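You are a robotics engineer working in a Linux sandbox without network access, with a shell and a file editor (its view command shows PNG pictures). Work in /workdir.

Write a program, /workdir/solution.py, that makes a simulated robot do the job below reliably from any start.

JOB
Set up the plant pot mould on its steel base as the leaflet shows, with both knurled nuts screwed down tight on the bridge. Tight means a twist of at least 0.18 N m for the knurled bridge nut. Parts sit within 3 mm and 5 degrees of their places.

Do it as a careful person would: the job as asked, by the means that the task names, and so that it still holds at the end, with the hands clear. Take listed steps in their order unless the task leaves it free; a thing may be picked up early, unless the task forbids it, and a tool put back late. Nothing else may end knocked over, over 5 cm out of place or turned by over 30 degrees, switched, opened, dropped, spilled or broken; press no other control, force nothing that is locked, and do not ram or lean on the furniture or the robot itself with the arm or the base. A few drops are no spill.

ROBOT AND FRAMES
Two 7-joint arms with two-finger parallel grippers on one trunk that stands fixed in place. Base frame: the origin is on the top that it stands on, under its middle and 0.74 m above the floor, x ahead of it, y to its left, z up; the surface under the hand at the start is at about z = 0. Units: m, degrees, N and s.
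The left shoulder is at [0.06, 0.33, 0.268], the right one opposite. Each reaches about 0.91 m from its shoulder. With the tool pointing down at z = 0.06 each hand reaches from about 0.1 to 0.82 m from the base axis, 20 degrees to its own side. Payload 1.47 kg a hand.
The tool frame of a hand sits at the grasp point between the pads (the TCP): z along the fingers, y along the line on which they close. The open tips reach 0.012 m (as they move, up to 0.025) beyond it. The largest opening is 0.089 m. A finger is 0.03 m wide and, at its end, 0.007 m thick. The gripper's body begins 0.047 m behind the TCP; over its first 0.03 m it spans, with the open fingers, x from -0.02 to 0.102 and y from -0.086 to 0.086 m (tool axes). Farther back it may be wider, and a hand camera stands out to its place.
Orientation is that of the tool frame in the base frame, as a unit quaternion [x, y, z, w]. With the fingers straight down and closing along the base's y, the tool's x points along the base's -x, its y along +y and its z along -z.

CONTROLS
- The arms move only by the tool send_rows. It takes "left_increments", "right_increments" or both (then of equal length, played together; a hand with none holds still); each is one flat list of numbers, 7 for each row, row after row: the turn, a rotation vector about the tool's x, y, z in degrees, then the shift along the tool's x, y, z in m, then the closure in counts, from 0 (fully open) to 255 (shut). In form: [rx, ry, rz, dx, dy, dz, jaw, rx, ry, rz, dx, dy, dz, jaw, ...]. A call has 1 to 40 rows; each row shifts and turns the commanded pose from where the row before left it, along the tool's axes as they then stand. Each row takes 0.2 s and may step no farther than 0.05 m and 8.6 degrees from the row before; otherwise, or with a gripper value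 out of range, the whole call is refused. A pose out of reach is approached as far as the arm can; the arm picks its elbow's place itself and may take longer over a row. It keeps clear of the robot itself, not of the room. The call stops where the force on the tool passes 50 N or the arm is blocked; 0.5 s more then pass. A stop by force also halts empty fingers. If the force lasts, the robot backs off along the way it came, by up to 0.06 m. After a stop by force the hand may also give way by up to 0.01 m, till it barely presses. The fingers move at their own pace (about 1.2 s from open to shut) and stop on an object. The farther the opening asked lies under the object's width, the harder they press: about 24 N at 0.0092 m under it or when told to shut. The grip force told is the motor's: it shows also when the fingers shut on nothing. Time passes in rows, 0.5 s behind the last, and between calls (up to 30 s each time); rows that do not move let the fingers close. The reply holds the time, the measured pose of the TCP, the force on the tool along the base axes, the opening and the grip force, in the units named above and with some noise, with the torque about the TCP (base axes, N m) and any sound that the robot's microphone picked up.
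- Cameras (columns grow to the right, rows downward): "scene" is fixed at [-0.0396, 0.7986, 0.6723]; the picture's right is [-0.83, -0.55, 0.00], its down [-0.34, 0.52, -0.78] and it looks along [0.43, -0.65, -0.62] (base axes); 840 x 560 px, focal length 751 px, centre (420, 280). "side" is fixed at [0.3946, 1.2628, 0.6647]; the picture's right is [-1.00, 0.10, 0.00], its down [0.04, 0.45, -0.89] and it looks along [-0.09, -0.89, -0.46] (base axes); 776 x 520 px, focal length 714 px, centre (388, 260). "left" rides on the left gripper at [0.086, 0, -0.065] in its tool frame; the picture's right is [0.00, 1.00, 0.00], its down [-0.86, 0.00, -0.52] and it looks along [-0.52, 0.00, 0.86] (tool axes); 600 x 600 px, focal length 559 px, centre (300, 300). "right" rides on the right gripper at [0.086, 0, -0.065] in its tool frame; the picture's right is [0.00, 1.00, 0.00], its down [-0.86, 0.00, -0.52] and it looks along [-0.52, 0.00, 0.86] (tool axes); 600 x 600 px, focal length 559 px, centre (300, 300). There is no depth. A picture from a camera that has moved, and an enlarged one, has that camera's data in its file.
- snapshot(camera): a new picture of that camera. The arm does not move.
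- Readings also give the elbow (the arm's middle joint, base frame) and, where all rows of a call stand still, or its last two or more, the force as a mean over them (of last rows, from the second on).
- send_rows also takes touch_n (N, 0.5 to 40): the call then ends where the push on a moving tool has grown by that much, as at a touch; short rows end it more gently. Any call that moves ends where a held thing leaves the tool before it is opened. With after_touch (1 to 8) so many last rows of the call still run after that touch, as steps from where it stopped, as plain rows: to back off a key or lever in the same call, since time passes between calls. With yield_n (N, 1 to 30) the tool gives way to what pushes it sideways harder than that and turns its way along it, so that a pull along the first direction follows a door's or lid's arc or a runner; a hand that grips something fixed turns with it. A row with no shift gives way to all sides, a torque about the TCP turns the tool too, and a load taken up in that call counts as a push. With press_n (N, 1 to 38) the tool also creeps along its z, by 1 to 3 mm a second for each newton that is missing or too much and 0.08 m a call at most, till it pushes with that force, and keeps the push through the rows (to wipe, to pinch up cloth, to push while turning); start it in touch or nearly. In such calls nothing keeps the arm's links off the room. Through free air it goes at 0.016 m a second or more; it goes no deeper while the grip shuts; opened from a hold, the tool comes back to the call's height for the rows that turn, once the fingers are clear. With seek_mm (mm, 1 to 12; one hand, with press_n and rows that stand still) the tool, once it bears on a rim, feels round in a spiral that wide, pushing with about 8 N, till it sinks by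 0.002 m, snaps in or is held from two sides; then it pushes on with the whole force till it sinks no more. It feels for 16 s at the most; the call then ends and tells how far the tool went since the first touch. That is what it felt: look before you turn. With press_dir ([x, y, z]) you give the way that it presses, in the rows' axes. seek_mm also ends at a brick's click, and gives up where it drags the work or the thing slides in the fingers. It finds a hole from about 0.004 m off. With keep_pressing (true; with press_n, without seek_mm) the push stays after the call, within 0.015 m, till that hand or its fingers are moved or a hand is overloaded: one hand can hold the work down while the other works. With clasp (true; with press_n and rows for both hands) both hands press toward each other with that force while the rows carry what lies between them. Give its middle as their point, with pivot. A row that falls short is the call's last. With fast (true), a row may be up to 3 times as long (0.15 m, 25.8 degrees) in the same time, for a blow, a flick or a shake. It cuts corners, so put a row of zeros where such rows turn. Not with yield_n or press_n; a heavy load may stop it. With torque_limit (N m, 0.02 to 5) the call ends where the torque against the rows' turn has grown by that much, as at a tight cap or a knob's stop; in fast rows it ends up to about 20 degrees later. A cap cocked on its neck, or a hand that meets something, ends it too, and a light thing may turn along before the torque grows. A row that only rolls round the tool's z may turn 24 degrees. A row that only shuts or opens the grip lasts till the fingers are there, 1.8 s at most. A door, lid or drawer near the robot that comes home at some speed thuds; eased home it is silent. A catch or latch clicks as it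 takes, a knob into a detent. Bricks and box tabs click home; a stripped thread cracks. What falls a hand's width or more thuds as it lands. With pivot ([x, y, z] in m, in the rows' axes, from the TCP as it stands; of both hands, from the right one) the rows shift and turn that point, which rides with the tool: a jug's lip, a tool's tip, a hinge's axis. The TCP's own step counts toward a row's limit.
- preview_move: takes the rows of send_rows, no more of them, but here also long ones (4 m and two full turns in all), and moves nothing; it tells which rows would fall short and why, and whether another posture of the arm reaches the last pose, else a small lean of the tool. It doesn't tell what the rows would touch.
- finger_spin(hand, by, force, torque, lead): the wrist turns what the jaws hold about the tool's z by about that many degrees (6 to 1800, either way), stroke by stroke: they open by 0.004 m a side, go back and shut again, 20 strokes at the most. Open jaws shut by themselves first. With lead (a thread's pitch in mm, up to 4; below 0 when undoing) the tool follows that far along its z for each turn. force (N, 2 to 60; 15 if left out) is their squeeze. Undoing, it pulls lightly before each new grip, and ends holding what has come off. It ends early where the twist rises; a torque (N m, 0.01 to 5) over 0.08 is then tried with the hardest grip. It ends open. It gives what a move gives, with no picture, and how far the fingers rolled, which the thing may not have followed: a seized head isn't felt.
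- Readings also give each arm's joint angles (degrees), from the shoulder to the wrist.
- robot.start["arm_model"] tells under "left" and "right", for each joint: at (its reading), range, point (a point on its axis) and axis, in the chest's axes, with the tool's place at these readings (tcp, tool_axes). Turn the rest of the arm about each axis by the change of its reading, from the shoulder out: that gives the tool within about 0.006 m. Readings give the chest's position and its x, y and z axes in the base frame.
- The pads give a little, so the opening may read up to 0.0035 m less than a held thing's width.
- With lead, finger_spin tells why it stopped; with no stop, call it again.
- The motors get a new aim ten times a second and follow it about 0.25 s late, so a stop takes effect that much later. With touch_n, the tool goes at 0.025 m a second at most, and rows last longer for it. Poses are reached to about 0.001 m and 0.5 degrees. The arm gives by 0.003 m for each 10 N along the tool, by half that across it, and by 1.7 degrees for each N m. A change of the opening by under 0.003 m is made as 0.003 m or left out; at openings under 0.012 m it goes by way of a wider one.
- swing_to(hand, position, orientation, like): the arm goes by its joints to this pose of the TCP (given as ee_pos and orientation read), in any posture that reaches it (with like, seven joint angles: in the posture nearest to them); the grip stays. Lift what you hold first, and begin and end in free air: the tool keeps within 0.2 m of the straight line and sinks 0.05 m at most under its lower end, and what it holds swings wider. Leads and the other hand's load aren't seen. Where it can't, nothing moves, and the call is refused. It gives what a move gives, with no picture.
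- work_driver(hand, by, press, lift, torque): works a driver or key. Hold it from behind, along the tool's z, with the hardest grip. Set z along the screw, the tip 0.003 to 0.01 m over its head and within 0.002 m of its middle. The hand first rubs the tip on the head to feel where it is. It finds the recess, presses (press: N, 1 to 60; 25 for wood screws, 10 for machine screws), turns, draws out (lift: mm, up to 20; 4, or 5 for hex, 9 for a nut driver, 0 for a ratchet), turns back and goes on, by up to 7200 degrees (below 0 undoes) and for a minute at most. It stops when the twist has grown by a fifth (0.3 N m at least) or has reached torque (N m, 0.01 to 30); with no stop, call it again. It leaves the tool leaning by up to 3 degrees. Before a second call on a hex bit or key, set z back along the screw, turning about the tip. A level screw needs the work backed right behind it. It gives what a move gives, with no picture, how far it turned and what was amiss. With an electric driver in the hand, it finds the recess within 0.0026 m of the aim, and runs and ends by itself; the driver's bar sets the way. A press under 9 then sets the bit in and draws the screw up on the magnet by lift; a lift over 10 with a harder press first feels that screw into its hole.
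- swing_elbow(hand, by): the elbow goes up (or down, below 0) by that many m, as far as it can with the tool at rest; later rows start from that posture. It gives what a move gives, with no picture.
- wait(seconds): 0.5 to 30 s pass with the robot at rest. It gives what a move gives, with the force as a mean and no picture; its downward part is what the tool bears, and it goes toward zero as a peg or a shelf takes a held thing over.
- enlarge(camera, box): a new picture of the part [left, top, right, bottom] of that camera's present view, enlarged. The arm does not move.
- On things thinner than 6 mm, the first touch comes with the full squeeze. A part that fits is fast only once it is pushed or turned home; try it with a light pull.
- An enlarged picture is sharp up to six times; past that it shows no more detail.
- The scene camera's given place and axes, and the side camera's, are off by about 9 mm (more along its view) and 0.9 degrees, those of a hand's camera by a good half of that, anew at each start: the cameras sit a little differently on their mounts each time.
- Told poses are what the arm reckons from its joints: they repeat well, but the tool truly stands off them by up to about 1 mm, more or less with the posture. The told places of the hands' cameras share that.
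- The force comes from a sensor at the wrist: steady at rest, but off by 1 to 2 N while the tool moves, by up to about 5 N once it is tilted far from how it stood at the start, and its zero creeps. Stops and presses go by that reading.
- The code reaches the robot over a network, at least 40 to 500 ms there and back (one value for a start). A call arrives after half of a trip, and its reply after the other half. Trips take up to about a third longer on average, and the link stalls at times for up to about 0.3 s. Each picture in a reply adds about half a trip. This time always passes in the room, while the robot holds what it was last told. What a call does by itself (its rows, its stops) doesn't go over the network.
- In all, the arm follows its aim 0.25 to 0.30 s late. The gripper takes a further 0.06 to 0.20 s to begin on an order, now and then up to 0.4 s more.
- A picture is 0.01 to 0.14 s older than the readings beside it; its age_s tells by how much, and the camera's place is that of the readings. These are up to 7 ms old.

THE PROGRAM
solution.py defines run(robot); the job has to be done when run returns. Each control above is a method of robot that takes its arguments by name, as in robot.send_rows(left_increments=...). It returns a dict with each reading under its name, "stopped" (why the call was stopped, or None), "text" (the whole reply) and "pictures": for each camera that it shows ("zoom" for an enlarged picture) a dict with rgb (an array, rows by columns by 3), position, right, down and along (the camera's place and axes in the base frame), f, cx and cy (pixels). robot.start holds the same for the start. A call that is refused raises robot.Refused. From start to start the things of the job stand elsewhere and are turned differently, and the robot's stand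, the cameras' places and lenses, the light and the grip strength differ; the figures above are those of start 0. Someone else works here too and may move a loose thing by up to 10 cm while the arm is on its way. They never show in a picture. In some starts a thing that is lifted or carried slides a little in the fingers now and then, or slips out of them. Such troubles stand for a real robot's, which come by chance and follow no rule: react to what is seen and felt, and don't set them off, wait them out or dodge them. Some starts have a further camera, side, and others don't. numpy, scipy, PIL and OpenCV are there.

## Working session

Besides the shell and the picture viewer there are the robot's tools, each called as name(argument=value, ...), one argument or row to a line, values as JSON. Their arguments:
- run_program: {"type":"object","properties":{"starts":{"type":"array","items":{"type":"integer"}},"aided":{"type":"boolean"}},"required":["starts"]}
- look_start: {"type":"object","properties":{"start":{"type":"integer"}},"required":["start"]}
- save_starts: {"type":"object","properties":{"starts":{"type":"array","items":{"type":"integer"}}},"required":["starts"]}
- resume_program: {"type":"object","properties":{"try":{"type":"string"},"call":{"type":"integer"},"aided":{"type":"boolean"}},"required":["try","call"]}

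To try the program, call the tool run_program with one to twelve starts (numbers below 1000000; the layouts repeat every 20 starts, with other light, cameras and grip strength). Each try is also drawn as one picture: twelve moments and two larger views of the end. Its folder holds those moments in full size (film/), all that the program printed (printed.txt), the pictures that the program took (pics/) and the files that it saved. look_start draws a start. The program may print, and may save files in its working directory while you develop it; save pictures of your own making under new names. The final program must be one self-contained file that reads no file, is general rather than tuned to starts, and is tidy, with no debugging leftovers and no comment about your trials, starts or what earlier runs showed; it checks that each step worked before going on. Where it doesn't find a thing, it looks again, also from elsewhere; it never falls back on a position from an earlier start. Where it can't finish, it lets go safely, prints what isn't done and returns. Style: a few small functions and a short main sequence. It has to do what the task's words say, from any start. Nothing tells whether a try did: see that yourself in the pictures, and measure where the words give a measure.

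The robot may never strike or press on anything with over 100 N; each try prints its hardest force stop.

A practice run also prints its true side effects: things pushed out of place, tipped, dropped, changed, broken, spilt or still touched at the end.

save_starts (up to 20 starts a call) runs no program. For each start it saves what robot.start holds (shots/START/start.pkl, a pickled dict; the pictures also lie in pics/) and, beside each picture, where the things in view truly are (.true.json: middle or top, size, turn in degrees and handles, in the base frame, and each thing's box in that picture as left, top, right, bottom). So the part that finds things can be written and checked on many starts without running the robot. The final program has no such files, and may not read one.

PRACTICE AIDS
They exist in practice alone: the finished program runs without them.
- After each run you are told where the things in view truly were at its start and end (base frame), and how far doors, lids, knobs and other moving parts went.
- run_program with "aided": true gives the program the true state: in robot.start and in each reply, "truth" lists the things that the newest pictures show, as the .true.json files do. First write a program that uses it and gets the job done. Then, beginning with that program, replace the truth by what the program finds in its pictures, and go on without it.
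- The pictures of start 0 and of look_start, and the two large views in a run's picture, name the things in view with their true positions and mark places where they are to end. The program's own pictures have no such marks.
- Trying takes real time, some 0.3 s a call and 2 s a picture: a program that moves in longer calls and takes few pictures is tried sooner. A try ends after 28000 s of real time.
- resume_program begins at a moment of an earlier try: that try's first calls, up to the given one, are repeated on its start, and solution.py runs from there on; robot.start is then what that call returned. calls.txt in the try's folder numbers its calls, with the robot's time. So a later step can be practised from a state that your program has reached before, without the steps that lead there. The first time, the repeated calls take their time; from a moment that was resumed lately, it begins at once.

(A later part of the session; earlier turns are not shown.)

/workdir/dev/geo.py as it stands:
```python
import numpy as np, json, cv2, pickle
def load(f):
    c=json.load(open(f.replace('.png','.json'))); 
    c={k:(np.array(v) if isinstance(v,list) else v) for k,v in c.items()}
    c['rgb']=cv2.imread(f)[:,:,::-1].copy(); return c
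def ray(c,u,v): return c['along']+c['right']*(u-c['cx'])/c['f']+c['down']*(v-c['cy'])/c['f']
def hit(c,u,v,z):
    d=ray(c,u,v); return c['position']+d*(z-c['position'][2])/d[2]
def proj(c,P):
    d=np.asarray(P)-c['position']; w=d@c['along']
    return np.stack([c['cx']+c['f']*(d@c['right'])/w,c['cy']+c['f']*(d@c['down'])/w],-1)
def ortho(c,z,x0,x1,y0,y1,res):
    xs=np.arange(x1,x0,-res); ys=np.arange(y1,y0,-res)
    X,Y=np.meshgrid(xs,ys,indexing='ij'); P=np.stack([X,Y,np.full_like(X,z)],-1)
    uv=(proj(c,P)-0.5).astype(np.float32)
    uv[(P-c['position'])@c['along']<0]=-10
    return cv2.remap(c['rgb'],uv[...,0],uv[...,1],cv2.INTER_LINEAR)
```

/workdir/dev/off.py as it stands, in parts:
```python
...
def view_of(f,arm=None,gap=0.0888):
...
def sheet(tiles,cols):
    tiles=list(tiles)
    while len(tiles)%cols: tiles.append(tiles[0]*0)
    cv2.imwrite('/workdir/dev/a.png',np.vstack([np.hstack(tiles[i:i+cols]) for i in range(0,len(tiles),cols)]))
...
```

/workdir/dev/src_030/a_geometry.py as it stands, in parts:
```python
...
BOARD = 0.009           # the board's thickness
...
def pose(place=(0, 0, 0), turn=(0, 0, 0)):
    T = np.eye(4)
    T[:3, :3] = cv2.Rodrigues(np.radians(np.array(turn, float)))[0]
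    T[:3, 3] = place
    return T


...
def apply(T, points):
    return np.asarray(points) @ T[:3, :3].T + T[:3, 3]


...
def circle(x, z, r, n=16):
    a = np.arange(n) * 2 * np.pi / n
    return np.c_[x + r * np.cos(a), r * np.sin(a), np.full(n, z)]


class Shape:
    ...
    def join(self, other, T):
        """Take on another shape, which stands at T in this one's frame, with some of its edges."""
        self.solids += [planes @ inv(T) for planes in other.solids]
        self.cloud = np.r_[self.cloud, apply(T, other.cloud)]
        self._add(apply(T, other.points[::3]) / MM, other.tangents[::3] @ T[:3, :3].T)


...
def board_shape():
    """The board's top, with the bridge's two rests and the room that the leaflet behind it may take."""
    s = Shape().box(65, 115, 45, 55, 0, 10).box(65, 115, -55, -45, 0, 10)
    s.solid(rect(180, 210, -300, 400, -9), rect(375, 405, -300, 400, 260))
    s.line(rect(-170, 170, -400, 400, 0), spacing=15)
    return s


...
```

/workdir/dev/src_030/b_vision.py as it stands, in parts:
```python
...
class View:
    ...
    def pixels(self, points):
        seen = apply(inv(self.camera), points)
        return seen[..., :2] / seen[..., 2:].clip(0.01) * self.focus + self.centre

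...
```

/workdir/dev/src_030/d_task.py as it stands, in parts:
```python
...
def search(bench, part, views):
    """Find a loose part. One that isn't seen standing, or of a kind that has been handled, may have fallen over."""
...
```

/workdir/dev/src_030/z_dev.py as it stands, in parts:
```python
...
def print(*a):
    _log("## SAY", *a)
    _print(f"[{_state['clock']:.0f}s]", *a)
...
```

```bash
cd /workdir; for s in 38 18 14 9; do echo "=== $s"; grep "## " runs/030_start$s/log.txt | cut -c1-170 | awk '{k=$3 $4 $5 $6 $7; print}' | head -60; done
```

```text
=== 38
[54s 76r] ## mount left [-3.18 -1.47 -6.15  0.09 -0.08 -0.05]
[111s 156r] ## mount right [-0.08 -2.94 -3.71  0.02 -0.18 -0.11]
[135s 255r] ## spot base [259. 147.   8.] tilt 0
[279s 418r] ## take half right 0.058
[304s 449r] ## in half True (0, 0) [-0.7  0.6 -1.3 -0.   0.2  0.2]
[328s 469r] ## take half right 0.058
[354s 506r] ## in half True (0, 0) [ 0.4 -0.3 -0.8  0.1 -0.2 -0.2]
[385s 531r] ## take collar left 0.082
[411s 568r] ## in collar True (0, 0) [ 0.6 -1.2 -1.3  0.1  0.4  0. ]
[439s 591r] ## take core right 0.016
[471s 631r] ## in core True (0, 0) [-0.4  0.1 -1.1 -0.3  0.4  0.1]
[497s 652r] ## take bridge right 0.024
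[519s 684r] ## in bridge True (0, 0) [-1.2  0.2 -0.8 -0.2 -0.  -0.3]
[546s 705r] ## take nut right 0.028
[568s 739r] ## in nut True (0, 0) [ 1.6  0.1  4.9 -0.1 -0.4  0.1]
[740s 945r] ## take nut right 0.028
[741s 948r] ## SAY Looking again: the nut has to be taken another way.
[741s 948r] ## spot nut [379. -23.   8.] tilt 0
[824s 1070r] ## lie v66 nut q 0.81 middle [379.3 -23.8  17. ] up [-0.  0.  1.] tilt 0 lowest 9.1
[853s 1094r] ## take nut right 0.028
[855s 1097r] ## SAY Looking again: the nut has to be taken another way.
[855s 1097r] ## spot nut [379. -23.   8.] tilt 0
[937s 1208r] ## lie v75 nut q 0.83 middle [378.7 -23.6  17.1] up [ 0. -0.  1.] tilt 0 lowest 9.1
[965s 1237r] ## take nut right 0.028
[967s 1240r] ## SAY Looking again: the nut has to be taken another way.
[967s 1240r] ## spot nut [379. -23.   8.] tilt 0
[1052s 1359r] ## lie v84 nut q 0.83 middle [379.4 -23.1  17. ] up [-0.  0.  1.] tilt 0 lowest 9.1
[1081s 1391r] ## take nut right 0.028
[1082s 1394r] ## SAY Looking again: the nut has to be taken another way.
[1082s 1394r] ## spot nut [379. -23.   8.] tilt 0
[1164s 1511r] ## lie v93 nut q 0.81 middle [379.2 -23.7  16.9] up [-0.  0.  1.] tilt 0 lowest 9.0
[1192s 1533r] ## take nut right 0.028
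[1194s 1536r] ## SAY Looking again: the nut has to be taken another way.
[1194s 1536r] ## spot nut [380. -23.   8.] tilt 0
[1277s 1643r] ## lie v102 nut q 0.85 middle [379.  -23.5  17.1] up [0. 0. 1.] tilt 0 lowest 9.2
[1306s 1666r] ## take nut right 0.028
[1307s 1669r] ## SAY Looking again: the nut has to be taken another way.
[1307s 1669r] ## spot nut [379. -23.   8.] tilt 0
[1391s 1768r] ## lie v111 nut q 0.79 middle [379.3 -24.   16.8] up [-0. -0.  1.] tilt 0 lowest 8.9
[1420s 1789r] ## take nut right 0.028
[1422s 1791r] ## SAY Looking again: the nut has to be taken another way.
[1422s 1791r] ## spot nut [379. -23.   8.] tilt 0
[1505s 1913r] ## lie v120 nut q 0.79 middle [379.2 -23.2  17. ] up [ 0. -0.  1.] tilt 0 lowest 9.1
[1535s 1938r] ## take nut right 0.028
[1536s 1941r] ## SAY Looking again: the nut has to be taken another way.
[1536s 1941r] ## spot nut [379. -23.   8.] tilt 0
[1617s 2046r] ## lie v129 nut q 0.78 middle [379.2 -23.5  17. ] up [0. 0. 1.] tilt 0 lowest 9.0
[1645s 2064r] ## take nut right 0.028
[1646s 2066r] ## SAY Looking again: the nut has to be taken another way.
[1646s 2066r] ## spot nut [379. -23.   8.] tilt 0
[1732s 2195r] ## lie v138 nut q 0.81 middle [379.6 -23.6  17. ] up [0. 0. 1.] tilt 0 lowest 9.0
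[1760s 2217r] ## take nut right 0.028
[1762s 2219r] ## SAY Looking again: the nut has to be taken another way.
[1762s 2219r] ## spot nut [379. -23.   8.] tilt 0
[1844s 2312r] ## lie v147 nut q 0.78 middle [379.  -23.3  16.8] up [-0. -0.  1.] tilt 0 lowest 8.9
[1872s 2332r] ## take nut right 0.028
[1874s 2334r] ## SAY Looking again: the nut has to be taken another way.
[1874s 2334r] ## spot nut [379. -23.   8.] tilt 0
[1956s 2444r] ## lie v156 nut q 0.77 middle [379.2 -23.2  16.7] up [-0. -0.  1.] tilt 0 lowest 8.8
[1985s 2473r] ## take nut right 0.028
=== 18
[54s 77r] ## mount left [-2.52 -5.78 -1.56  0.12 -0.07 -0.04]
[110s 153r] ## mount right [-5.93 -1.07 -7.75 -0.04 -0.3  -0.18]
[139s 255r] ## spot base [268. 157.   8.] tilt 0
[281s 420r] ## take half right 0.058
[307s 452r] ## in half True (0, 0) [-0.4  0.7 -0.8  0.1  0.1 -0. ]
[332s 472r] ## take half right 0.058
[359s 512r] ## in half True (0, 0) [-0.2 -0.1 -0.5 -0.2  0.1 -0. ]
[389s 536r] ## take collar left 0.082
[391s 539r] ## SAY Looking again: the collar has to be taken another way.
[391s 539r] ## spot collar [328. 206.   8.] tilt 0
[468s 629r] ## lie v43 collar q 0.84 middle [327.6 205.9  16.9] up [-0. -0.  1.] tilt 0 lowest 8.8
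[513s 667r] ## take collar right 0.082
[536s 694r] ## in collar True (0, 0) [-0.4  0.6 -0.9  0.   0.2  0.4]
[561s 714r] ## take core right 0.016
[567s 720r] ## SAY Looking again: the core isn't in the fingers.
[631s 801r] ## lie v57 core q 0.80 middle [ 325.5 -187.4   40.6] up [ 0. -0.  1.] tilt 0 lowest 10.3
[661s 832r] ## take core right 0.016
[691s 871r] ## in core True (0, 0) [-0.4 -0.  -1.3  0.   0.1  0.3]
[716s 893r] ## take bridge right 0.024
[744s 944r] ## in bridge True (0, 0) [-1.   1.  -0.6 -1.2 -0.2 -0. ]
[772s 976r] ## take nut right 0.028
[794s 1017r] ## in nut True (0, 0) [ 0.4  0.9  5.5 -0.1 -0.2 -0.3]
[968s 1270r] ## take nut left 0.028
[969s 1273r] ## SAY Looking again: the nut has to be taken another way.
[969s 1273r] ## spot nut [338.  26.   8.] tilt 0
[1054s 1393r] ## lie v84 nut q 0.80 middle [337.9  26.8  17.1] up [-0. -0.  1.] tilt 0 lowest 9.1
[1082s 1419r] ## take nut left 0.028
[1084s 1422r] ## SAY Looking again: the nut has to be taken another way.
[1084s 1422r] ## spot nut [338.  26.   8.] tilt 0
[1163s 1532r] ## lie v93 nut q 0.83 middle [338.3  25.9  17.2] up [0. 0. 1.] tilt 0 lowest 9.3
[1191s 1557r] ## take nut left 0.028
[1193s 1560r] ## SAY Looking again: the nut has to be taken another way.
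[1193s 1560r] ## spot nut [338.  26.   8.] tilt 0
[1275s 1677r] ## lie v102 nut q 0.83 middle [338.4  26.2  17. ] up [0. 0. 1.] tilt 0 lowest 9.0
[1303s 1709r] ## take nut left 0.028
[1305s 1712r] ## SAY Looking again: the nut has to be taken another way.
[1305s 1712r] ## spot nut [338.  26.   8.] tilt 0
[1387s 1812r] ## lie v111 nut q 0.81 middle [338.7  26.8  17. ] up [-0. -0.  1.] tilt 0 lowest 9.1
[1415s 1843r] ## take nut left 0.028
[1417s 1846r] ## SAY Looking again: the nut has to be taken another way.
[1417s 1846r] ## spot nut [338.  26.   8.] tilt 0
[1500s 1958r] ## lie v120 nut q 0.83 middle [338.8  25.7  17. ] up [-0.  0.  1.] tilt 0 lowest 9.1
[1529s 1980r] ## take nut left 0.028
[1530s 1982r] ## SAY Looking again: the nut has to be taken another way.
[1530s 1982r] ## spot nut [338.  26.   8.] tilt 0
[1535s 1986r] ## SAY Looking again: the nut isn't in the fingers.
[1601s 2063r] ## lie v129 nut q 0.61 middle [317.3  14.4  23.1] up [0.71 0.71 0.01] tilt 90 lowest 9.1
[1633s 2086r] ## take nut left 0.028
[1634s 2088r] ## spot nut [334.  17.  16.] tilt 45
[1674s 2141r] ## lie v132 nut q 0.84 middle [337.8  16.2  17.3] up [0. 0. 1.] tilt 0 lowest 9.3
[1703s 2167r] ## take nut left 0.028
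[1705s 2170r] ## SAY Looking again: the nut has to be taken another way.
[1705s 2170r] ## spot nut [338.  17.   8.] tilt 0
[1788s 2270r] ## lie v141 nut q 0.78 middle [338.1  16.7  17.1] up [0.   0.01 1.  ] tilt 0 lowest 9.2
[1816s 2291r] ## take nut left 0.028
[1818s 2293r] ## SAY Looking again: the nut has to be taken another way.
[1818s 2293r] ## spot nut [338.  16.   8.] tilt 0
[1899s 2393r] ## lie v150 nut q 0.84 middle [338.6  15.9  17.2] up [-0. -0.  1.] tilt 0 lowest 9.3
[1927s 2423r] ## take nut left 0.028
[1929s 2425r] ## SAY Looking again: the nut has to be taken another way.
=== 14
[51s 69r] ## mount left [ 2.31 -0.61  5.49 -0.37 -0.03 -0.02]
[104s 145r] ## mount right [-6.11  5.57 -0.87  0.3  -0.42 -0.26]
[130s 245r] ## spot base [239. 128.   8.] tilt 0
[264s 388r] ## take half left 0.058
[288s 419r] ## in half True (0, 0) [-0.2  0.2 -1.4  0.  -0.   0.2]
[316s 440r] ## take half right 0.058
[342s 476r] ## in half True (0, 0) [-0.1  0.4  0.4  0.1  0.2  0.1]
[369s 496r] ## take collar left 0.082
[408s 562r] ## in collar True (0, 0) [ 0.1  0.6 -1.1 -0.  -0.3  0.4]
[433s 583r] ## take core right 0.016
[442s 593r] ## SAY Looking again: the core isn't in the fingers.
[508s 683r] ## lie v48 core q 0.73 middle [ 181.8 -323.8   17.1] up [0.   1.   0.07] tilt 86 lowest 0.2
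[531s 708r] ## take core left 0.036000000000000004
[536s 710r] ## SAY Looking again: the core isn't in the fingers.
[536s 711r] ## SAY Looking again: the left arm can't swing to [0.47 0.42 0.33]: it found no way there; nothing moved.
[603s 802r] ## lie v55 core q 0.66 middle [ 181.6 -323.8   16.7] up [0.01 1.   0.08] tilt 85 lowest -0.0
[626s 832r] ## take core left 0.036000000000000004
[630s 836r] ## SAY Looking again: the core isn't in the fingers.
[697s 930r] ## lie v62 core q 0.67 middle [ 181.6 -323.9   16.6] up [0.   1.   0.08] tilt 86 lowest -0.2
[721s 962r] ## take core left 0.036000000000000004
[726s 967r] ## SAY Looking again: the core isn't in the fingers.
[726s 968r] ## SAY Looking again: the left arm can't swing to [0.47 0.42 0.33]: it found no way there; nothing moved.
[726s 970r] ## SAY Looking again: the left arm can't swing to [0.47 0.42 0.33]: it found no way there; nothing moved.
[726s 971r] ## SAY Looking again: the left arm can't swing to [0.47 0.42 0.33]: it found no way there; nothing moved.
[792s 1072r] ## lie v69 core q 0.67 middle [ 181.7 -323.8   16.8] up [0.02 1.   0.08] tilt 86 lowest 0.0
[810s 1095r] ## SAY Looking again: the left arm can't swing to [ 0.18 -0.32  0.27]: it found no way there; nothing moved.
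[877s 1195r] ## lie v76 core q 0.68 middle [ 181.9 -323.9   16.8] up [0.   1.   0.08] tilt 85 lowest 0.0
[894s 1222r] ## SAY Looking again: the left arm can't swing to [ 0.18 -0.32  0.27]: it found no way there; nothing moved.
[963s 1332r] ## lie v83 core q 0.67 middle [ 181.7 -324.    16.8] up [0.01 1.   0.08] tilt 86 lowest 0.0
[986s 1370r] ## take core left 0.036000000000000004
[991s 1376r] ## SAY Looking again: the core isn't in the fingers.
[1057s 1478r] ## lie v90 core q 0.71 middle [ 181.7 -323.8   16.8] up [0.02 1.   0.08] tilt 85 lowest 0.0
[1079s 1509r] ## take core left 0.036000000000000004
[1084s 1512r] ## SAY Looking again: the core isn't in the fingers.
[1147s 1616r] ## lie v97 core q 0.66 middle [ 181.7 -323.9   16.7] up [0.01 1.   0.08] tilt 86 lowest -0.1
[1164s 1643r] ## SAY Looking again: the left arm can't swing to [ 0.18 -0.32  0.27]: it found no way there; nothing moved.
[1233s 1739r] ## lie v104 core q 0.68 middle [ 181.6 -323.7   16.9] up [0.   1.   0.08] tilt 86 lowest 0.1
[1257s 1770r] ## take core left 0.036000000000000004
[1261s 1773r] ## SAY Looking again: the core isn't in the fingers.
[1327s 1863r] ## lie v111 core q 0.67 middle [ 181.7 -323.6   16.7] up [0.   1.   0.08] tilt 86 lowest -0.2
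[1342s 1885r] ## SAY Looking again: the left arm can't swing to [ 0.18 -0.32  0.27]: it found no way there; nothing moved.
[1409s 1981r] ## lie v118 core q 0.66 middle [ 181.6 -323.8   16.7] up [0.   1.   0.08] tilt 86 lowest -0.1
[1432s 2013r] ## take core left 0.036000000000000004
[1436s 2017r] ## SAY Looking again: the core isn't in the fingers.
[1503s 2118r] ## lie v125 core q 0.68 middle [ 181.5 -323.9   16.3] up [0.01 1.   0.08] tilt 85 lowest -0.5
[1528s 2159r] ## take core left 0.036000000000000004
[1533s 2163r] ## SAY Looking again: the core isn't in the fingers.
[1598s 2254r] ## lie v132 core q 0.63 middle [ 181.7 -323.8   16.6] up [0.01 1.   0.08] tilt 85 lowest -0.2
[1619s 2276r] ## take core left 0.036000000000000004
[1624s 2279r] ## SAY Looking again: the core isn't in the fingers.
[1624s 2280r] ## SAY Looking again: the left arm can't swing to [0.47 0.42 0.33]: it found no way there; nothing moved.
[1624s 2281r] ## SAY Looking again: the left arm can't swing to [0.47 0.42 0.33]: it found no way there; nothing moved.
[1628s 2283r] ## SAY Not done: core, bridge, nut, nut
=== 9
[58s 80r] ## mount left [ 4.71 -2.44 -0.77  0.42 -0.05 -0.03]
[79s 106r] ## SAY Looking again: the half isn't where it was.
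[143s 184r] ## mount right [ 0.03  3.21 -7.09 -0.47 -0.16 -0.1 ]
[170s 269r] ## spot base [228. 116.   8.] tilt 0
[310s 419r] ## take half left 0.058
[336s 454r] ## in half True (0, 0) [ 0.4  0.4 -1.   0.1 -0.1 -0.1]
[367s 477r] ## take half right 0.058
[397s 523r] ## in half True (0, 0) [ 0.6 -0.2 -1.3 -0.3  0.1 -0.3]
[424s 549r] ## SAY Looking again: the collar isn't where it was.
[494s 620r] ## take collar left 0.082
[520s 651r] ## in collar True (0, 0) [ 0.2  0.  -1.1 -0.1  0.1 -0.1]
[549s 675r] ## take core right 0.016
[562s 688r] ## SAY Looking again: the core isn't in the fingers.
[627s 765r] ## lie v57 core q 0.84 middle [ 358.8 -102.5   40.2] up [0. 0. 1.] tilt 0 lowest 10.0
[659s 795r] ## take core right 0.016
[687s 832r] ## in core True (0, 0) [-0.3 -0.2 -1.3  0.1 -0.1  0.2]
[714s 856r] ## take bridge right 0.024
[722s 866r] ## SAY Looking again: the bridge isn't in the fingers.
[800s 964r] ## lie v72 bridge q 0.80 middle [417.5 117.5  24.9] up [-0.    0.01 -1.  ] tilt 179 lowest 18.8
[827s 994r] ## take bridge left 0.024
[828s 998r] ## spot bridge [414. 104.  83.] tilt 55
[872s 1066r] ## lie v75 bridge q 0.15 middle [380.   90.2  21.9] up [ 0.04  0.26 -0.96] tilt 165 lowest 9.1
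[872s 1066r] ## SAY Looking again: the bridge isn't where it was put.
[949s 1171r] ## lie v82 bridge q 0.73 middle [372.3  87.3  14.9] up [-0.  0. -1.] tilt 180 lowest 8.9
[974s 1191r] ## take bridge left 0.024
[976s 1195r] ## spot bridge [366.  91. 101.] tilt 95
[1018s 1262r] ## lie v85 bridge q 0.14 middle [345.2 132.3  23.8] up [ 0.12  0.83 -0.55] tilt 123 lowest 0.5
[1018s 1262r] ## SAY Looking again: the bridge isn't where it was put.
[1097s 1369r] ## lie v92 bridge q 0.67 middle [396.6 192.2  14.9] up [-0. -0. -1.] tilt 180 lowest 8.8
[1123s 1399r] ## SAY Looking again: the hand met something on its way to the bridge.
[1195s 1504r] ## lie v99 bridge q 0.68 middle [396.7 192.1  14.9] up [ 0. -0.  1.] tilt 0 lowest 8.8
[1224s 1529r] ## SAY Looking again: the hand met something on its way to the bridge.
[1296s 1637r] ## lie v106 bridge q 0.65 middle [396.6 192.1  14.8] up [-0.   -0.01 -1.  ] tilt 180 lowest 8.6
[1296s 1640r] ## SAY Looking again: no hand can get at the bridge.
[1378s 1739r] ## lie v113 bridge q 0.65 middle [396.8 191.9  15. ] up [-0. -0. -1.] tilt 180 lowest 8.9
[1378s 1742r] ## SAY Looking again: no hand can get at the bridge.
[1462s 1848r] ## lie v120 bridge q 0.64 middle [396.8 192.1  15. ] up [ 0.  0. -1.] tilt 180 lowest 8.9
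[1462s 1851r] ## SAY Looking again: no hand can get at the bridge.
[1546s 1955r] ## lie v127 bridge q 0.66 middle [396.7 192.   15. ] up [-0. -0. -1.] tilt 180 lowest 8.9
[1546s 1958r] ## SAY Looking again: no hand can get at the bridge.
[1628s 2055r] ## lie v134 bridge q 0.66 middle [396.6 192.1  15. ] up [-0.   -0.01 -1.  ] tilt 180 lowest 8.8
[1654s 2074r] ## SAY Looking again: the hand met something on its way to the bridge.
[1728s 2197r] ## lie v141 bridge q 0.66 middle [396.9 191.9  15. ] up [ 0. -0.  1.] tilt 0 lowest 8.9
[1728s 2201r] ## SAY Looking again: no hand can get at the bridge.
[1809s 2285r] ## lie v148 bridge q 0.66 middle [396.9 192.1  15.1] up [ 0.  0. -1.] tilt 180 lowest 9.0
[1809s 2289r] ## SAY Looking again: no hand can get at the bridge.
[1890s 2379r] ## lie v155 bridge q 0.67 middle [396.7 192.1  14.9] up [ 0. -0.  1.] tilt 0 lowest 8.8
[1890s 2384r] ## SAY Looking again: no hand can get at the bridge.
[1974s 2493r] ## lie v162 bridge q 0.63 middle [396.9 192.   15.1] up [-0. -0. -1.] tilt 180 lowest 9.0
[1974s 2496r] ## SAY Looking again: no hand can get at the bridge.
[2051s 2610r] ## lie v169 bridge q 0.62 middle [396.8 192.1  14.7] up [ 0. -0.  1.] tilt 0 lowest 8.5
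[2051s 2613r] ## SAY Looking again: no hand can get at the bridge.
[2133s 2719r] ## lie v176 bridge q 0.67 middle [396.7 191.9  14.8] up [-0. -0. -1.] tilt 180 lowest 8.7
[2133s 2722r] ## SAY Looking again: no hand can get at the bridge.
[2216s 2836r] ## lie v183 bridge q 0.68 middle [396.8 192.1  14.7] up [-0. -0. -1.] tilt 180 lowest 8.6
[2216s 2839r] ## SAY Looking again: no hand can get at the bridge.
[2231s 2850r] ## SAY Not done: bridge, nut, nut
```

```bash
cd /workdir; grep -v "  fit v\|settle\|#  find" runs/030_start38/log.txt | awk -F'[[s]' '$2>=135 && $2<=215' | cut -c1-200 | grep -v "view " | head -30; grep "#  find base" runs/030_start38/log.txt | head -4;  grep "#  find base" runs/016_start18/log.txt; grep -h "## take\|## SAY" runs/016_start18/log.txt
```

```text
[135s 175r]   right at [470.2  59.7 330.1] yaw -179.9 tilt [-0.    0.11] F [ 0.2 -0.2  0.3] gap 88.8 J [43, 18, 1, 77, 0, 85, 44] 
[135s 255r] ## spot base [259. 147.   8.] tilt 0
[168s 273r]   left at [509.4 331.3 329.9] yaw -179.9 tilt [-0.  0.] F [ 0.2 -0.2  0.2] gap 88.8 J [-2, -6, 1, 107, 0, 79, 0] 
[173s 277r]   right at [178.7 239.1 269.4] yaw 47.4 tilt [-0.45  0.18] F [0.2 0.4 0.4] gap 88.8 J [75, 22, 4, 82, -2, 77, -148] 
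[175s 279r]   right at [178.8 239.1 269.3] yaw 47.4 tilt [-0.45  0.18] F [0.2 0.4 0.4] gap 24.0 J [75, 22, 4, 82, -2, 77, -148] 
[177s 280r]   right at [178.8 239.  269.3] yaw 47.4 tilt [-0.56  0.13] F [0.3 0.4 0.3] gap 24.0 J [75, 22, 4, 82, -2, 77, -148] 
[183s 287r]   right at [180.6 243.1 150.6] yaw 45.9 tilt [0.21 0.09] F [-0.1  0.4  0. ] gap 24.0 J [76, 26, 3, 95, -1, 59, -147] 
[184s 288r]   right at [180.6 243.1 150.8] yaw 45.9 tilt [0.21 0.09] F [ 0.   0.3 -0.1] gap 24.0 J [76, 26, 3, 95, -1, 59, -147] 
[190s 293r]   right at [180.8 242.2  44.8] yaw 46.5 tilt [0.11 0.05] F [ 0.3  0.  -0.1] gap 24.0 J [74, 35, 4, 100, -3, 45, -146] 
[192s 295r]   right at [180.3 242.5  44.6] yaw 46.5 tilt [0.11 0.05] F [-1.5  1.6 -0.3] gap 10.0 J [75, 35, 4, 100, -3, 45, -146] 
[196s 302r]   right at [180.5 152.2  46.2] yaw 46.7 tilt [ 0.92 -0.1 ] F [-1.4 11.2  0.1] gap 10.0 J [72, 21, 4, 123, -2, 35, -149] 
[198s 305r]   right at [187.3 151.3  46. ] yaw 47.2 tilt [0.2  0.96] F [-0.4  1.4  0. ] gap 10.0 J [70, 21, 5, 122, -1, 37, -152] ["stopped in row 6 (right hand): the force on the tool changed by as m
[200s 307r]   right at [187.3 151.2  45.9] yaw 47.2 tilt [0.2  0.96] F [ 0.2  0.1 -0.1] gap 23.5 J [70, 21, 5, 122, -1, 37, -152] 
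[202s 308r]   right at [187.9 151.2  86. ] yaw 47.2 tilt [0.41 1.06] F [0.  0.4 0.1] gap 23.5 J [69, 17, 6, 121, -1, 42, -152] 
[204s 312r]   right at [190.7 152.6 270.8] yaw 47.2 tilt [0.41 1.06] F [0.4 0.4 0.4] gap 23.5 J [67, 4, 8, 105, 0, 71, -153] 
[208s 316r]   right at [ 429.8 -330.6  329.8] yaw 179.8 tilt [0.11 0.11] F [ 0.4  0.2 -0.1] gap 23.5 J [1, -21, -1, 121, 0, 80, 0] 
[210s 318r]   left at [470.2 419.1 329.9] yaw -179.9 tilt [-0.  0.] F [-0.2  0.   0.1] gap 88.8 J [-11, -12, -1, 112, 0, 79, -12] 
[212s 319r]   left at [470.1 419.2 329.8] yaw -179.9 tilt [-0.  0.] F [0.  0.  0.1] gap 88.8 J [-11, -12, -1, 112, 0, 79, -12] 
[214s 323r]   left at [470.4 181.4 330. ] yaw -179.9 tilt [-0.  0.] F [-0.2 -0.1 -0.1] gap 88.8 J [18, -8, 1, 109, 0, 79, 20] 
[135s 212r] #  find base [178.3 239.1   8.8] yaw 92.4 tilt [-0.32  0.25]
[229s 358r] #  find base [187.9 152.5   8.9] yaw 98.5 tilt [-0.05 -3.1 ]
[779s 1028r] #  find base [187.6 152.2   8.9] yaw 98.7 tilt [-0.22 -2.51]
[892s 1165r] #  find base [187.6 152.2   9. ] yaw 98.6 tilt [-0.12 -2.42]
[108s 157r] #  find base [177.8 243.2   8.9] yaw 91.3 tilt [-0.05  0.16]
[197s 329r] #  find base [234.7 147.8   8.9] yaw 91.0 tilt [ 0.14 -0.87]
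[241s 409r] ## take half left
[292s 519r] ## take half right
[348s 645r] ## take collar left
[397s 739r] ## take core right
[453s 859r] ## take bridge right
[542s 1070r] ## take nut right
[729s 1367r] ## take nut right
[919s 1534r] ## SAY The mould is set up.
```

View /workdir/runs/030_start38/film.png

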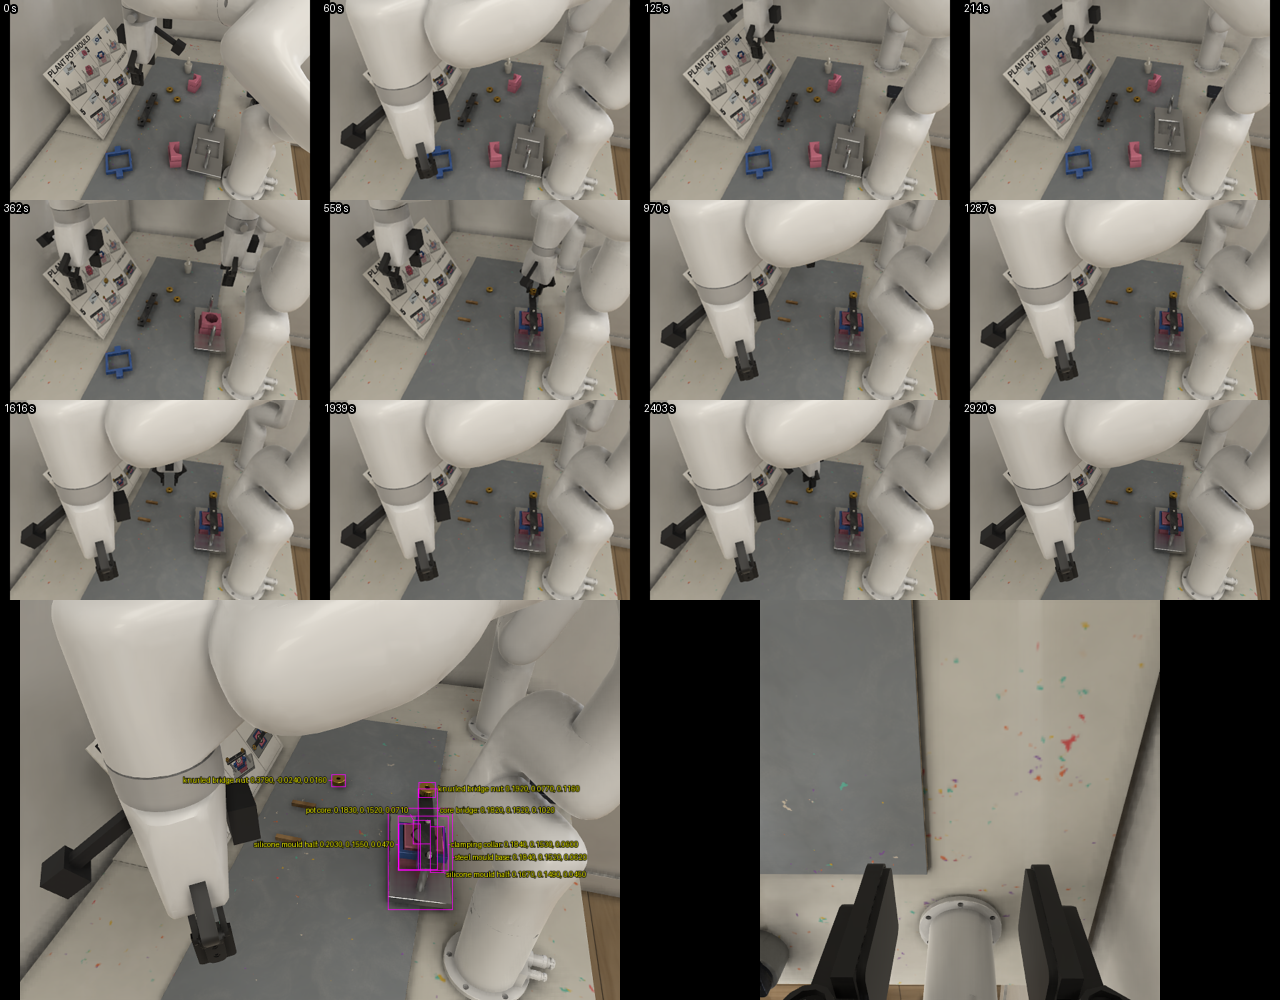

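```bash
cd /workdir; grep -v "  fit v\|settle\|#  find" runs/030_start14/log.txt | awk -F'[[s]' '($2>=431 && $2<=444) || ($2>=508 && $2<=545)' | cut -c1-330 | grep -v "view "; grep -n "## spot" runs/030_start14/log.txt | head -3
```

```text
[433s 583r]   right at [ 367.7 -239.6   80.9] yaw -150.5 tilt [ 0.09 -0.33] F [-0.1 -0.7  0. ] gap 29.5 J [-1, -14, 18, 158, 7, 35, -18] 
[433s 583r] ## take core right 0.016
[434s 584r]   right at [ 367.8 -239.6   81. ] yaw -150.5 tilt [ 0.09 -0.33] F [-0.4 -0.6  0.2] gap 16.1 J [-1, -14, 18, 158, 7, 35, -19] 
[437s 588r]   left at [509.3 331.4 329.5] yaw -179.9 tilt [-0.23  0.11] F [-0.3 -0.1 -0.1] gap 88.8 J [-2, -6, 1, 107, 0, 79, 0] 
[439s 590r]   right at [ 366.7 -240.1  196. ] yaw -150.5 tilt [ 0.09 -0.33] F [-0.2  0.1  0.5] gap 0.0 J [1, -29, 14, 149, 8, 59, -20] ['stopped in row 7 (right hand): the held thing left the tool; the commanded pose is now the measured one']
[440s 592r]   right at [ 366.9 -240.1  196.1] yaw -150.5 tilt [ 0.09 -0.33] F [-0.2 -0.1  0.6] gap 13.9 J [1, -29, 14, 149, 8, 59, -20] 
[442s 593r]   right at [ 366.2 -240.3  236.6] yaw -150.6 tilt [ 0.12 -0.44] F [-0.2 -0.3  0.4] gap 13.9 J [1, -32, 13, 144, 8, 67, -20] 
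[442s 593r] ## SAY Looking again: the core isn't in the fingers.
[443s 594r]   right at [ 365.8 -240.1  270.7] yaw -150.6 tilt [ 0.12 -0.44] F [-0.4 -0.1  0. ] gap 13.9 J [1, -32, 13, 139, 7, 73, -20] 
[444s 595r]   right at [ 430.6 -330.6  330.4] yaw 180.0 tilt [0. 0.] F [-0.3 -0.4  0.2] gap 13.9 J [0, -21, 0, 121, 0, 80, 0] 
[508s 677r]   left at [ 189.5 -314.9  160.6] yaw 114.3 tilt [-0.03 -0.25] F [-0.3 -0.3 -0.5] gap 29.5 J [66, 43, 20, 68, -14, 71, 20] 
[508s 683r] ## lie v48 core q 0.73 middle [ 181.8 -323.8   17.1] up [0.   1.   0.07] tilt 86 lowest 0.2
[524s 703r]   left at [ 189.3 -315.2  206.9] yaw 114.2 tilt [-0.06 -0.1 ] F [ 0.2 -0.3  0.1] gap 29.5 J [67, 42, 20, 62, -14, 78, 19] ['left hand out of reach, approached as far as the arm can: row 3 (row 3: the arm would meet the other arm; short by 0.008 m and 0.0 degrees)']
[527s 705r]   left at [ 184.2 -320.6  269.7] yaw 58.4 tilt [-7.92  4.77] F [-0.2 -0.2 -0.6] gap 29.5 J [77, 34, -1, 65, 7, 75, -46] 
[528s 705r]   left at [ 184.  -320.6  269.8] yaw 58.4 tilt [-7.97  4.62] F [ 0.  -0.2 -0.3] gap 49.7 J [77, 34, -1, 65, 7, 74, -46] 
[530s 707r]   left at [ 183.8 -320.2  228.3] yaw 58.4 tilt [-7.92  4.77] F [-0.1 -0.4 -0.3] gap 49.7 J [77, 34, 0, 72, 7, 68, -47] ['left hand out of reach, approached as far as the arm can: row 3 (row 3: the arm would meet the other arm; short by 0.017 m and 0.0 degrees)']
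[531s 708r]   left at [ 183.8 -320.2  228.3] yaw 58.4 tilt [-7.97  4.62] F [-0.2 -0.3 -0.3] gap 49.7 J [77, 34, 0, 72, 7, 68, -47] ['left hand out of reach, approached as far as the arm can: row 1 (row 1: the arm would meet the other arm; short by 0.02 m and 0.0 degrees)']
[531s 708r] ## take core left 0.036000000000000004
[533s 709r]   left at [ 183.8 -320.2  228.2] yaw 58.4 tilt [-7.97  4.62] F [-0.1 -0.4 -0.4] gap 0.0 J [77, 34, 0, 72, 7, 68, -47] 
[534s 709r]   left at [ 183.8 -320.2  228.2] yaw 58.4 tilt [-7.97  4.62] F [-0.3 -0.4 -0.3] gap 13.9 J [77, 34, 0, 72, 7, 68, -47] 
[536s 710r]   left at [ 187.5 -315.   267.7] yaw 58.4 tilt [-7.97  4.62] F [-0.8 -0.4 -0.7] gap 13.9 J [76, 33, 0, 68, 6, 73, -46] 
[536s 710r] ## SAY Looking again: the core isn't in the fingers.
[536s 711r] ## SAY Looking again: the left arm can't swing to [0.47 0.42 0.33]: it found no way there; nothing moved.
[538s 713r]   left at [470.2 420.2 330.2] yaw -179.8 tilt [-0.11 -0.  ] F [ 0.   0.2 -0.2] gap 13.9 J [-12, -12, 0, 112, 0, 79, -12] 
[541s 714r]   left at [470.3 420.1 330.2] yaw -179.9 tilt [-0.  0.] F [-0.3  0.1 -0.2] gap 88.8 J [-12, -12, 0, 112, 0, 79, -12] 
[542s 715r]   left at [470.3 420.1 330.2] yaw -179.9 tilt [-0.  0.] F [-0.2  0.  -0.3] gap 88.8 J [-12, -12, 0, 112, 0, 79, -12] 
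[544s 717r]   left at [470.  181.1 330. ] yaw -179.9 tilt [-0.  0.] F [-0.1  0.  -0.2] gap 88.8 J [19, -8, 0, 109, 0, 79, 20] 
[545s 718r]   left at [470.  181.1 330.1] yaw -179.9 tilt [-0.  0.] F [-0.1  0.  -0.2] gap 88.8 J [19, -8, 0, 109, 0, 79, 20] 
419:[130s 245r] ## spot base [239. 128.   8.] tilt 0
```

View /workdir/runs/030_start14/film.png

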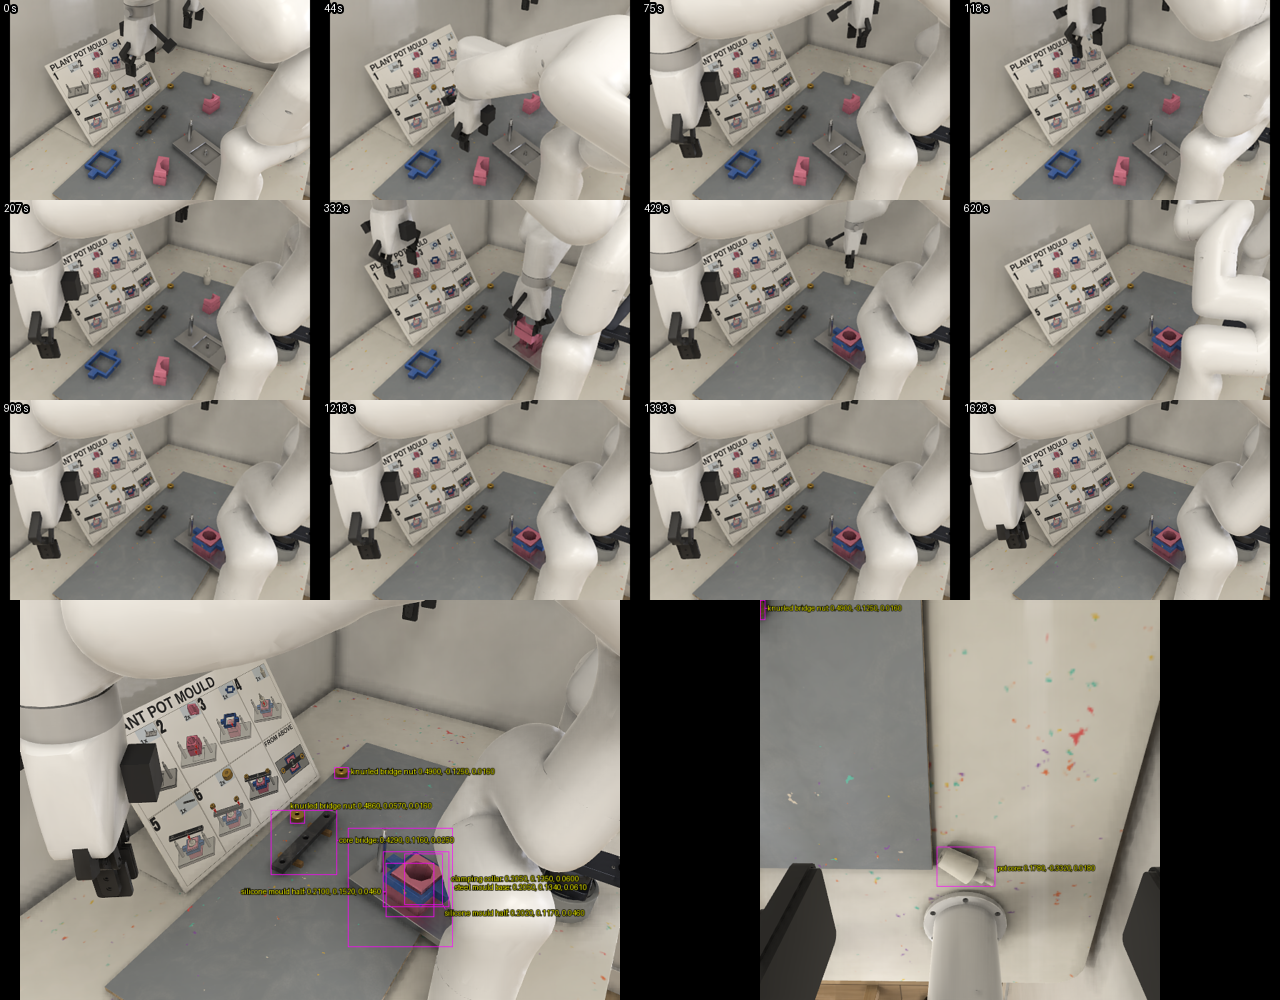

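```bash
cd /workdir; python3 - <<'E'
import glob,re
for f in sorted(glob.glob('runs/0*/log.txt')):
    L=[l for l in open(f) if '  fit v' not in l and 'settle' not in l]
    take=None;takes=0;out=[]
    for i,l in enumerate(L):
        if '## take' in l: take=l.split()[4]; takes+=1; p0=L[i+1]
        if 'left the tool' in l:
            g=lambda s:[float(x) for x in re.search(r'at \[([^\]]*)\]',s).group(1).split()]
            try:
                a,b=g(p0),g(l)
                nxt=[m for m in L[i:i+900] if ('## lie' in m or '#  find' in m) and take in m][:1]
                out.append(f"   {take} from {a[:2]} up {b[2]-a[2]:.0f} along {((b[0]-a[0])**2+(b[1]-a[1])**2)**.5:.0f} -> {nxt[0].split(take)[1].strip()[:90] if nxt else ''}")
            except Exception as e: out.append('   ? '+l[:80])
    if out: print(f,takes); print('\n'.join(out))
E
```

```text
runs/012_start3/log.txt 0
   ? [142s 118r]   right at [278.4 -75.1 196.4] yaw 164.9 tilt [0.13 0.1 ] F [-0.2  0
runs/015_start9/log.txt 6
   half from [280.6, 306.3] up 88 along 0 -> [255.7 299.6   8.9] yaw -69.2 tilt [0.19 0.46]
   bridge from [429.3, 116.0] up 286 along 428 -> NOT FOUND
runs/016_start9/log.txt 8
   half from [277.0, -73.6] up 87 along 0 -> [299.5 -82.6   9.1] yaw 76.0 tilt [-0.02  0.1 ]
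runs/023_start14/log.txt 10
   half from [277.3, -73.5] up 137 along 0 -> [296.6 -76.4   9. ] yaw 74.9 tilt [0.08 0.1 ]
   bridge from [428.0, 116.7] up 72 along 1 -> [428.5 115.8  19. ] yaw 86.6 tilt [ 0.03 -0.09]
   nut from [485.9, 57.0] up 137 along 1 -> [514.8  92.1   9. ] yaw -0.0 tilt [0.01 0.01]
   nut from [514.8, 92.7] up 62 along 94 -> 
runs/023_start17/log.txt 9
   half from [280.9, 307.0] up 111 along 1 -> [252.1 295.7   9. ] yaw -76.4 tilt [0.07 0.17]
   half from [276.3, -73.3] up 97 along 1 -> [296.1 -79.3   9. ] yaw 75.0 tilt [0.06 0.15]
runs/025_start14/log.txt 1
   nut from [460.5, 28.6] up 72 along 1 -> 
runs/028_start12/log.txt 3
   nut from [377.1, -69.1] up 135 along 26 -> 
runs/030_start14/log.txt 13
   core from [367.8, -239.6] up 115 along 1 -> NOT FOUND
runs/030_start18/log.txt 25
   core from [328.9, -185.7] up 106 along 0 -> [ 325.7 -187.6    9. ] yaw 0.0 tilt [-0.11  0.06]
   nut from [338.7, 25.6] up 92 along 1 -> [315.7  14.1   9. ] yaw 0.0 tilt [-0.01  0.02]
   nut from [338.1, 16.5] up 92 along 0 -> [332.4  14.3   9. ] yaw -0.0 tilt [0.   0.01]
   nut from [338.1, 17.1] up 87 along 1 -> 
runs/030_start9/log.txt 8
   core from [374.8, -245.6] up 136 along 178 -> [ 359.6 -103.1    9. ] yaw 0.0 tilt [-0.11  0.06]
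   bridge from [428.5, 115.8] up 127 along 48 -> [417.4 117.6  19. ] yaw 86.8 tilt [ 0.   -0.12]
```

```bash
cd /workdir; grep -v "  fit v\|settle\|#  find" runs/030_start9/log.txt | awk -F'[[s]' '($2>=1195 && $2<=1226)' | cut -c1-250 | grep -v "view "; grep "fit v" runs/030_start9/log.txt | awk -F'[[s]' '($2>=1130 && $2<=1160)' | head -1 | cut -c1-200; cd dev; cat > t31.py <<'E'
from off import *
F=pickle.load(open('/workdir/runs/030_start9/fits.pkl','rb'))
tiles=[]
for n in (99,100,101,103):
    v=view_of(f'/workdir/runs/030_start9/v{n:03d}.pkl')
    im=(255*(v.rgb[:,:,::-1]/255.)**0.7).astype(np.uint8).copy()
    B=pose((0.339,0.116,BOARD))
    for u in v.pixels(apply(B,board_shape().corners[:16])): cv2.circle(im,tuple(u.round().astype(int)),2,(0,255,0),-1)
    tiles.append(im)
sheet(tiles,2)
E
python3 t31.py
```

```text
[1195s 1495r]   left at [394.8 191.7 159.4] yaw 37.8 tilt [-0.15  0.07] F [-0.2  0.3 -0.2] gap 37.4 J [55, -18, -32, 145, -12, 51, -110] 
[1195s 1504r] ## lie v99 bridge q 0.68 middle [396.7 192.1  14.9] up [ 0. -0.  1.] tilt 0 lowest 8.8
[1208s 1516r]   left at [395.5 192.1 270.9] yaw 37.8 tilt [-0.22 -0.07] F [-0.1  0.2 -0.1] gap 37.4 J [54, -25, -27, 132, -12, 72, -109] 
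[1212s 1520r]   left at [409.2 203.5 269.9] yaw -135.5 tilt [-3.45  3.29] F [ 0.1  0.4 -0.4] gap 37.4 J [17, -19, 0, 129, 5, 72, 60] 
[1213s 1520r]   left at [409.3 203.5 269.9] yaw -135.5 tilt [-3.45  3.29] F [ 0.1  0.3 -0.3] gap 37.4 J [17, -19, 0, 129, 5, 72, 60] 
[1222s 1526r]   left at [408.6 203.5  75.2] yaw -135.5 tilt [-3.49  3.4 ] F [-0.1  0.4 -0.4] gap 37.4 J [17, -1, 1, 147, 7, 37, 57] 
[1224s 1529r]   left at [407.3 200.7  41.5] yaw -135.5 tilt [-3.6   3.36] F [-0.6  0.8  0.4] gap 37.4 J [17, 4, 2, 148, 9, 30, 56] ["stopped in row 2 (left hand): the force on the tool changed by as much as was asked; the commanded pose now lies on t
[1224s 1529r] ## SAY Looking again: the hand met something on its way to the bridge.
[1147s 1428r]       fit v98 [338.3 116.2   7.9] yaw 0.0 tilt [ 0.02 -0.04] share 0.79 moved [-1.72  0.17 -1.12  0.02 -0.04  0.05]
```

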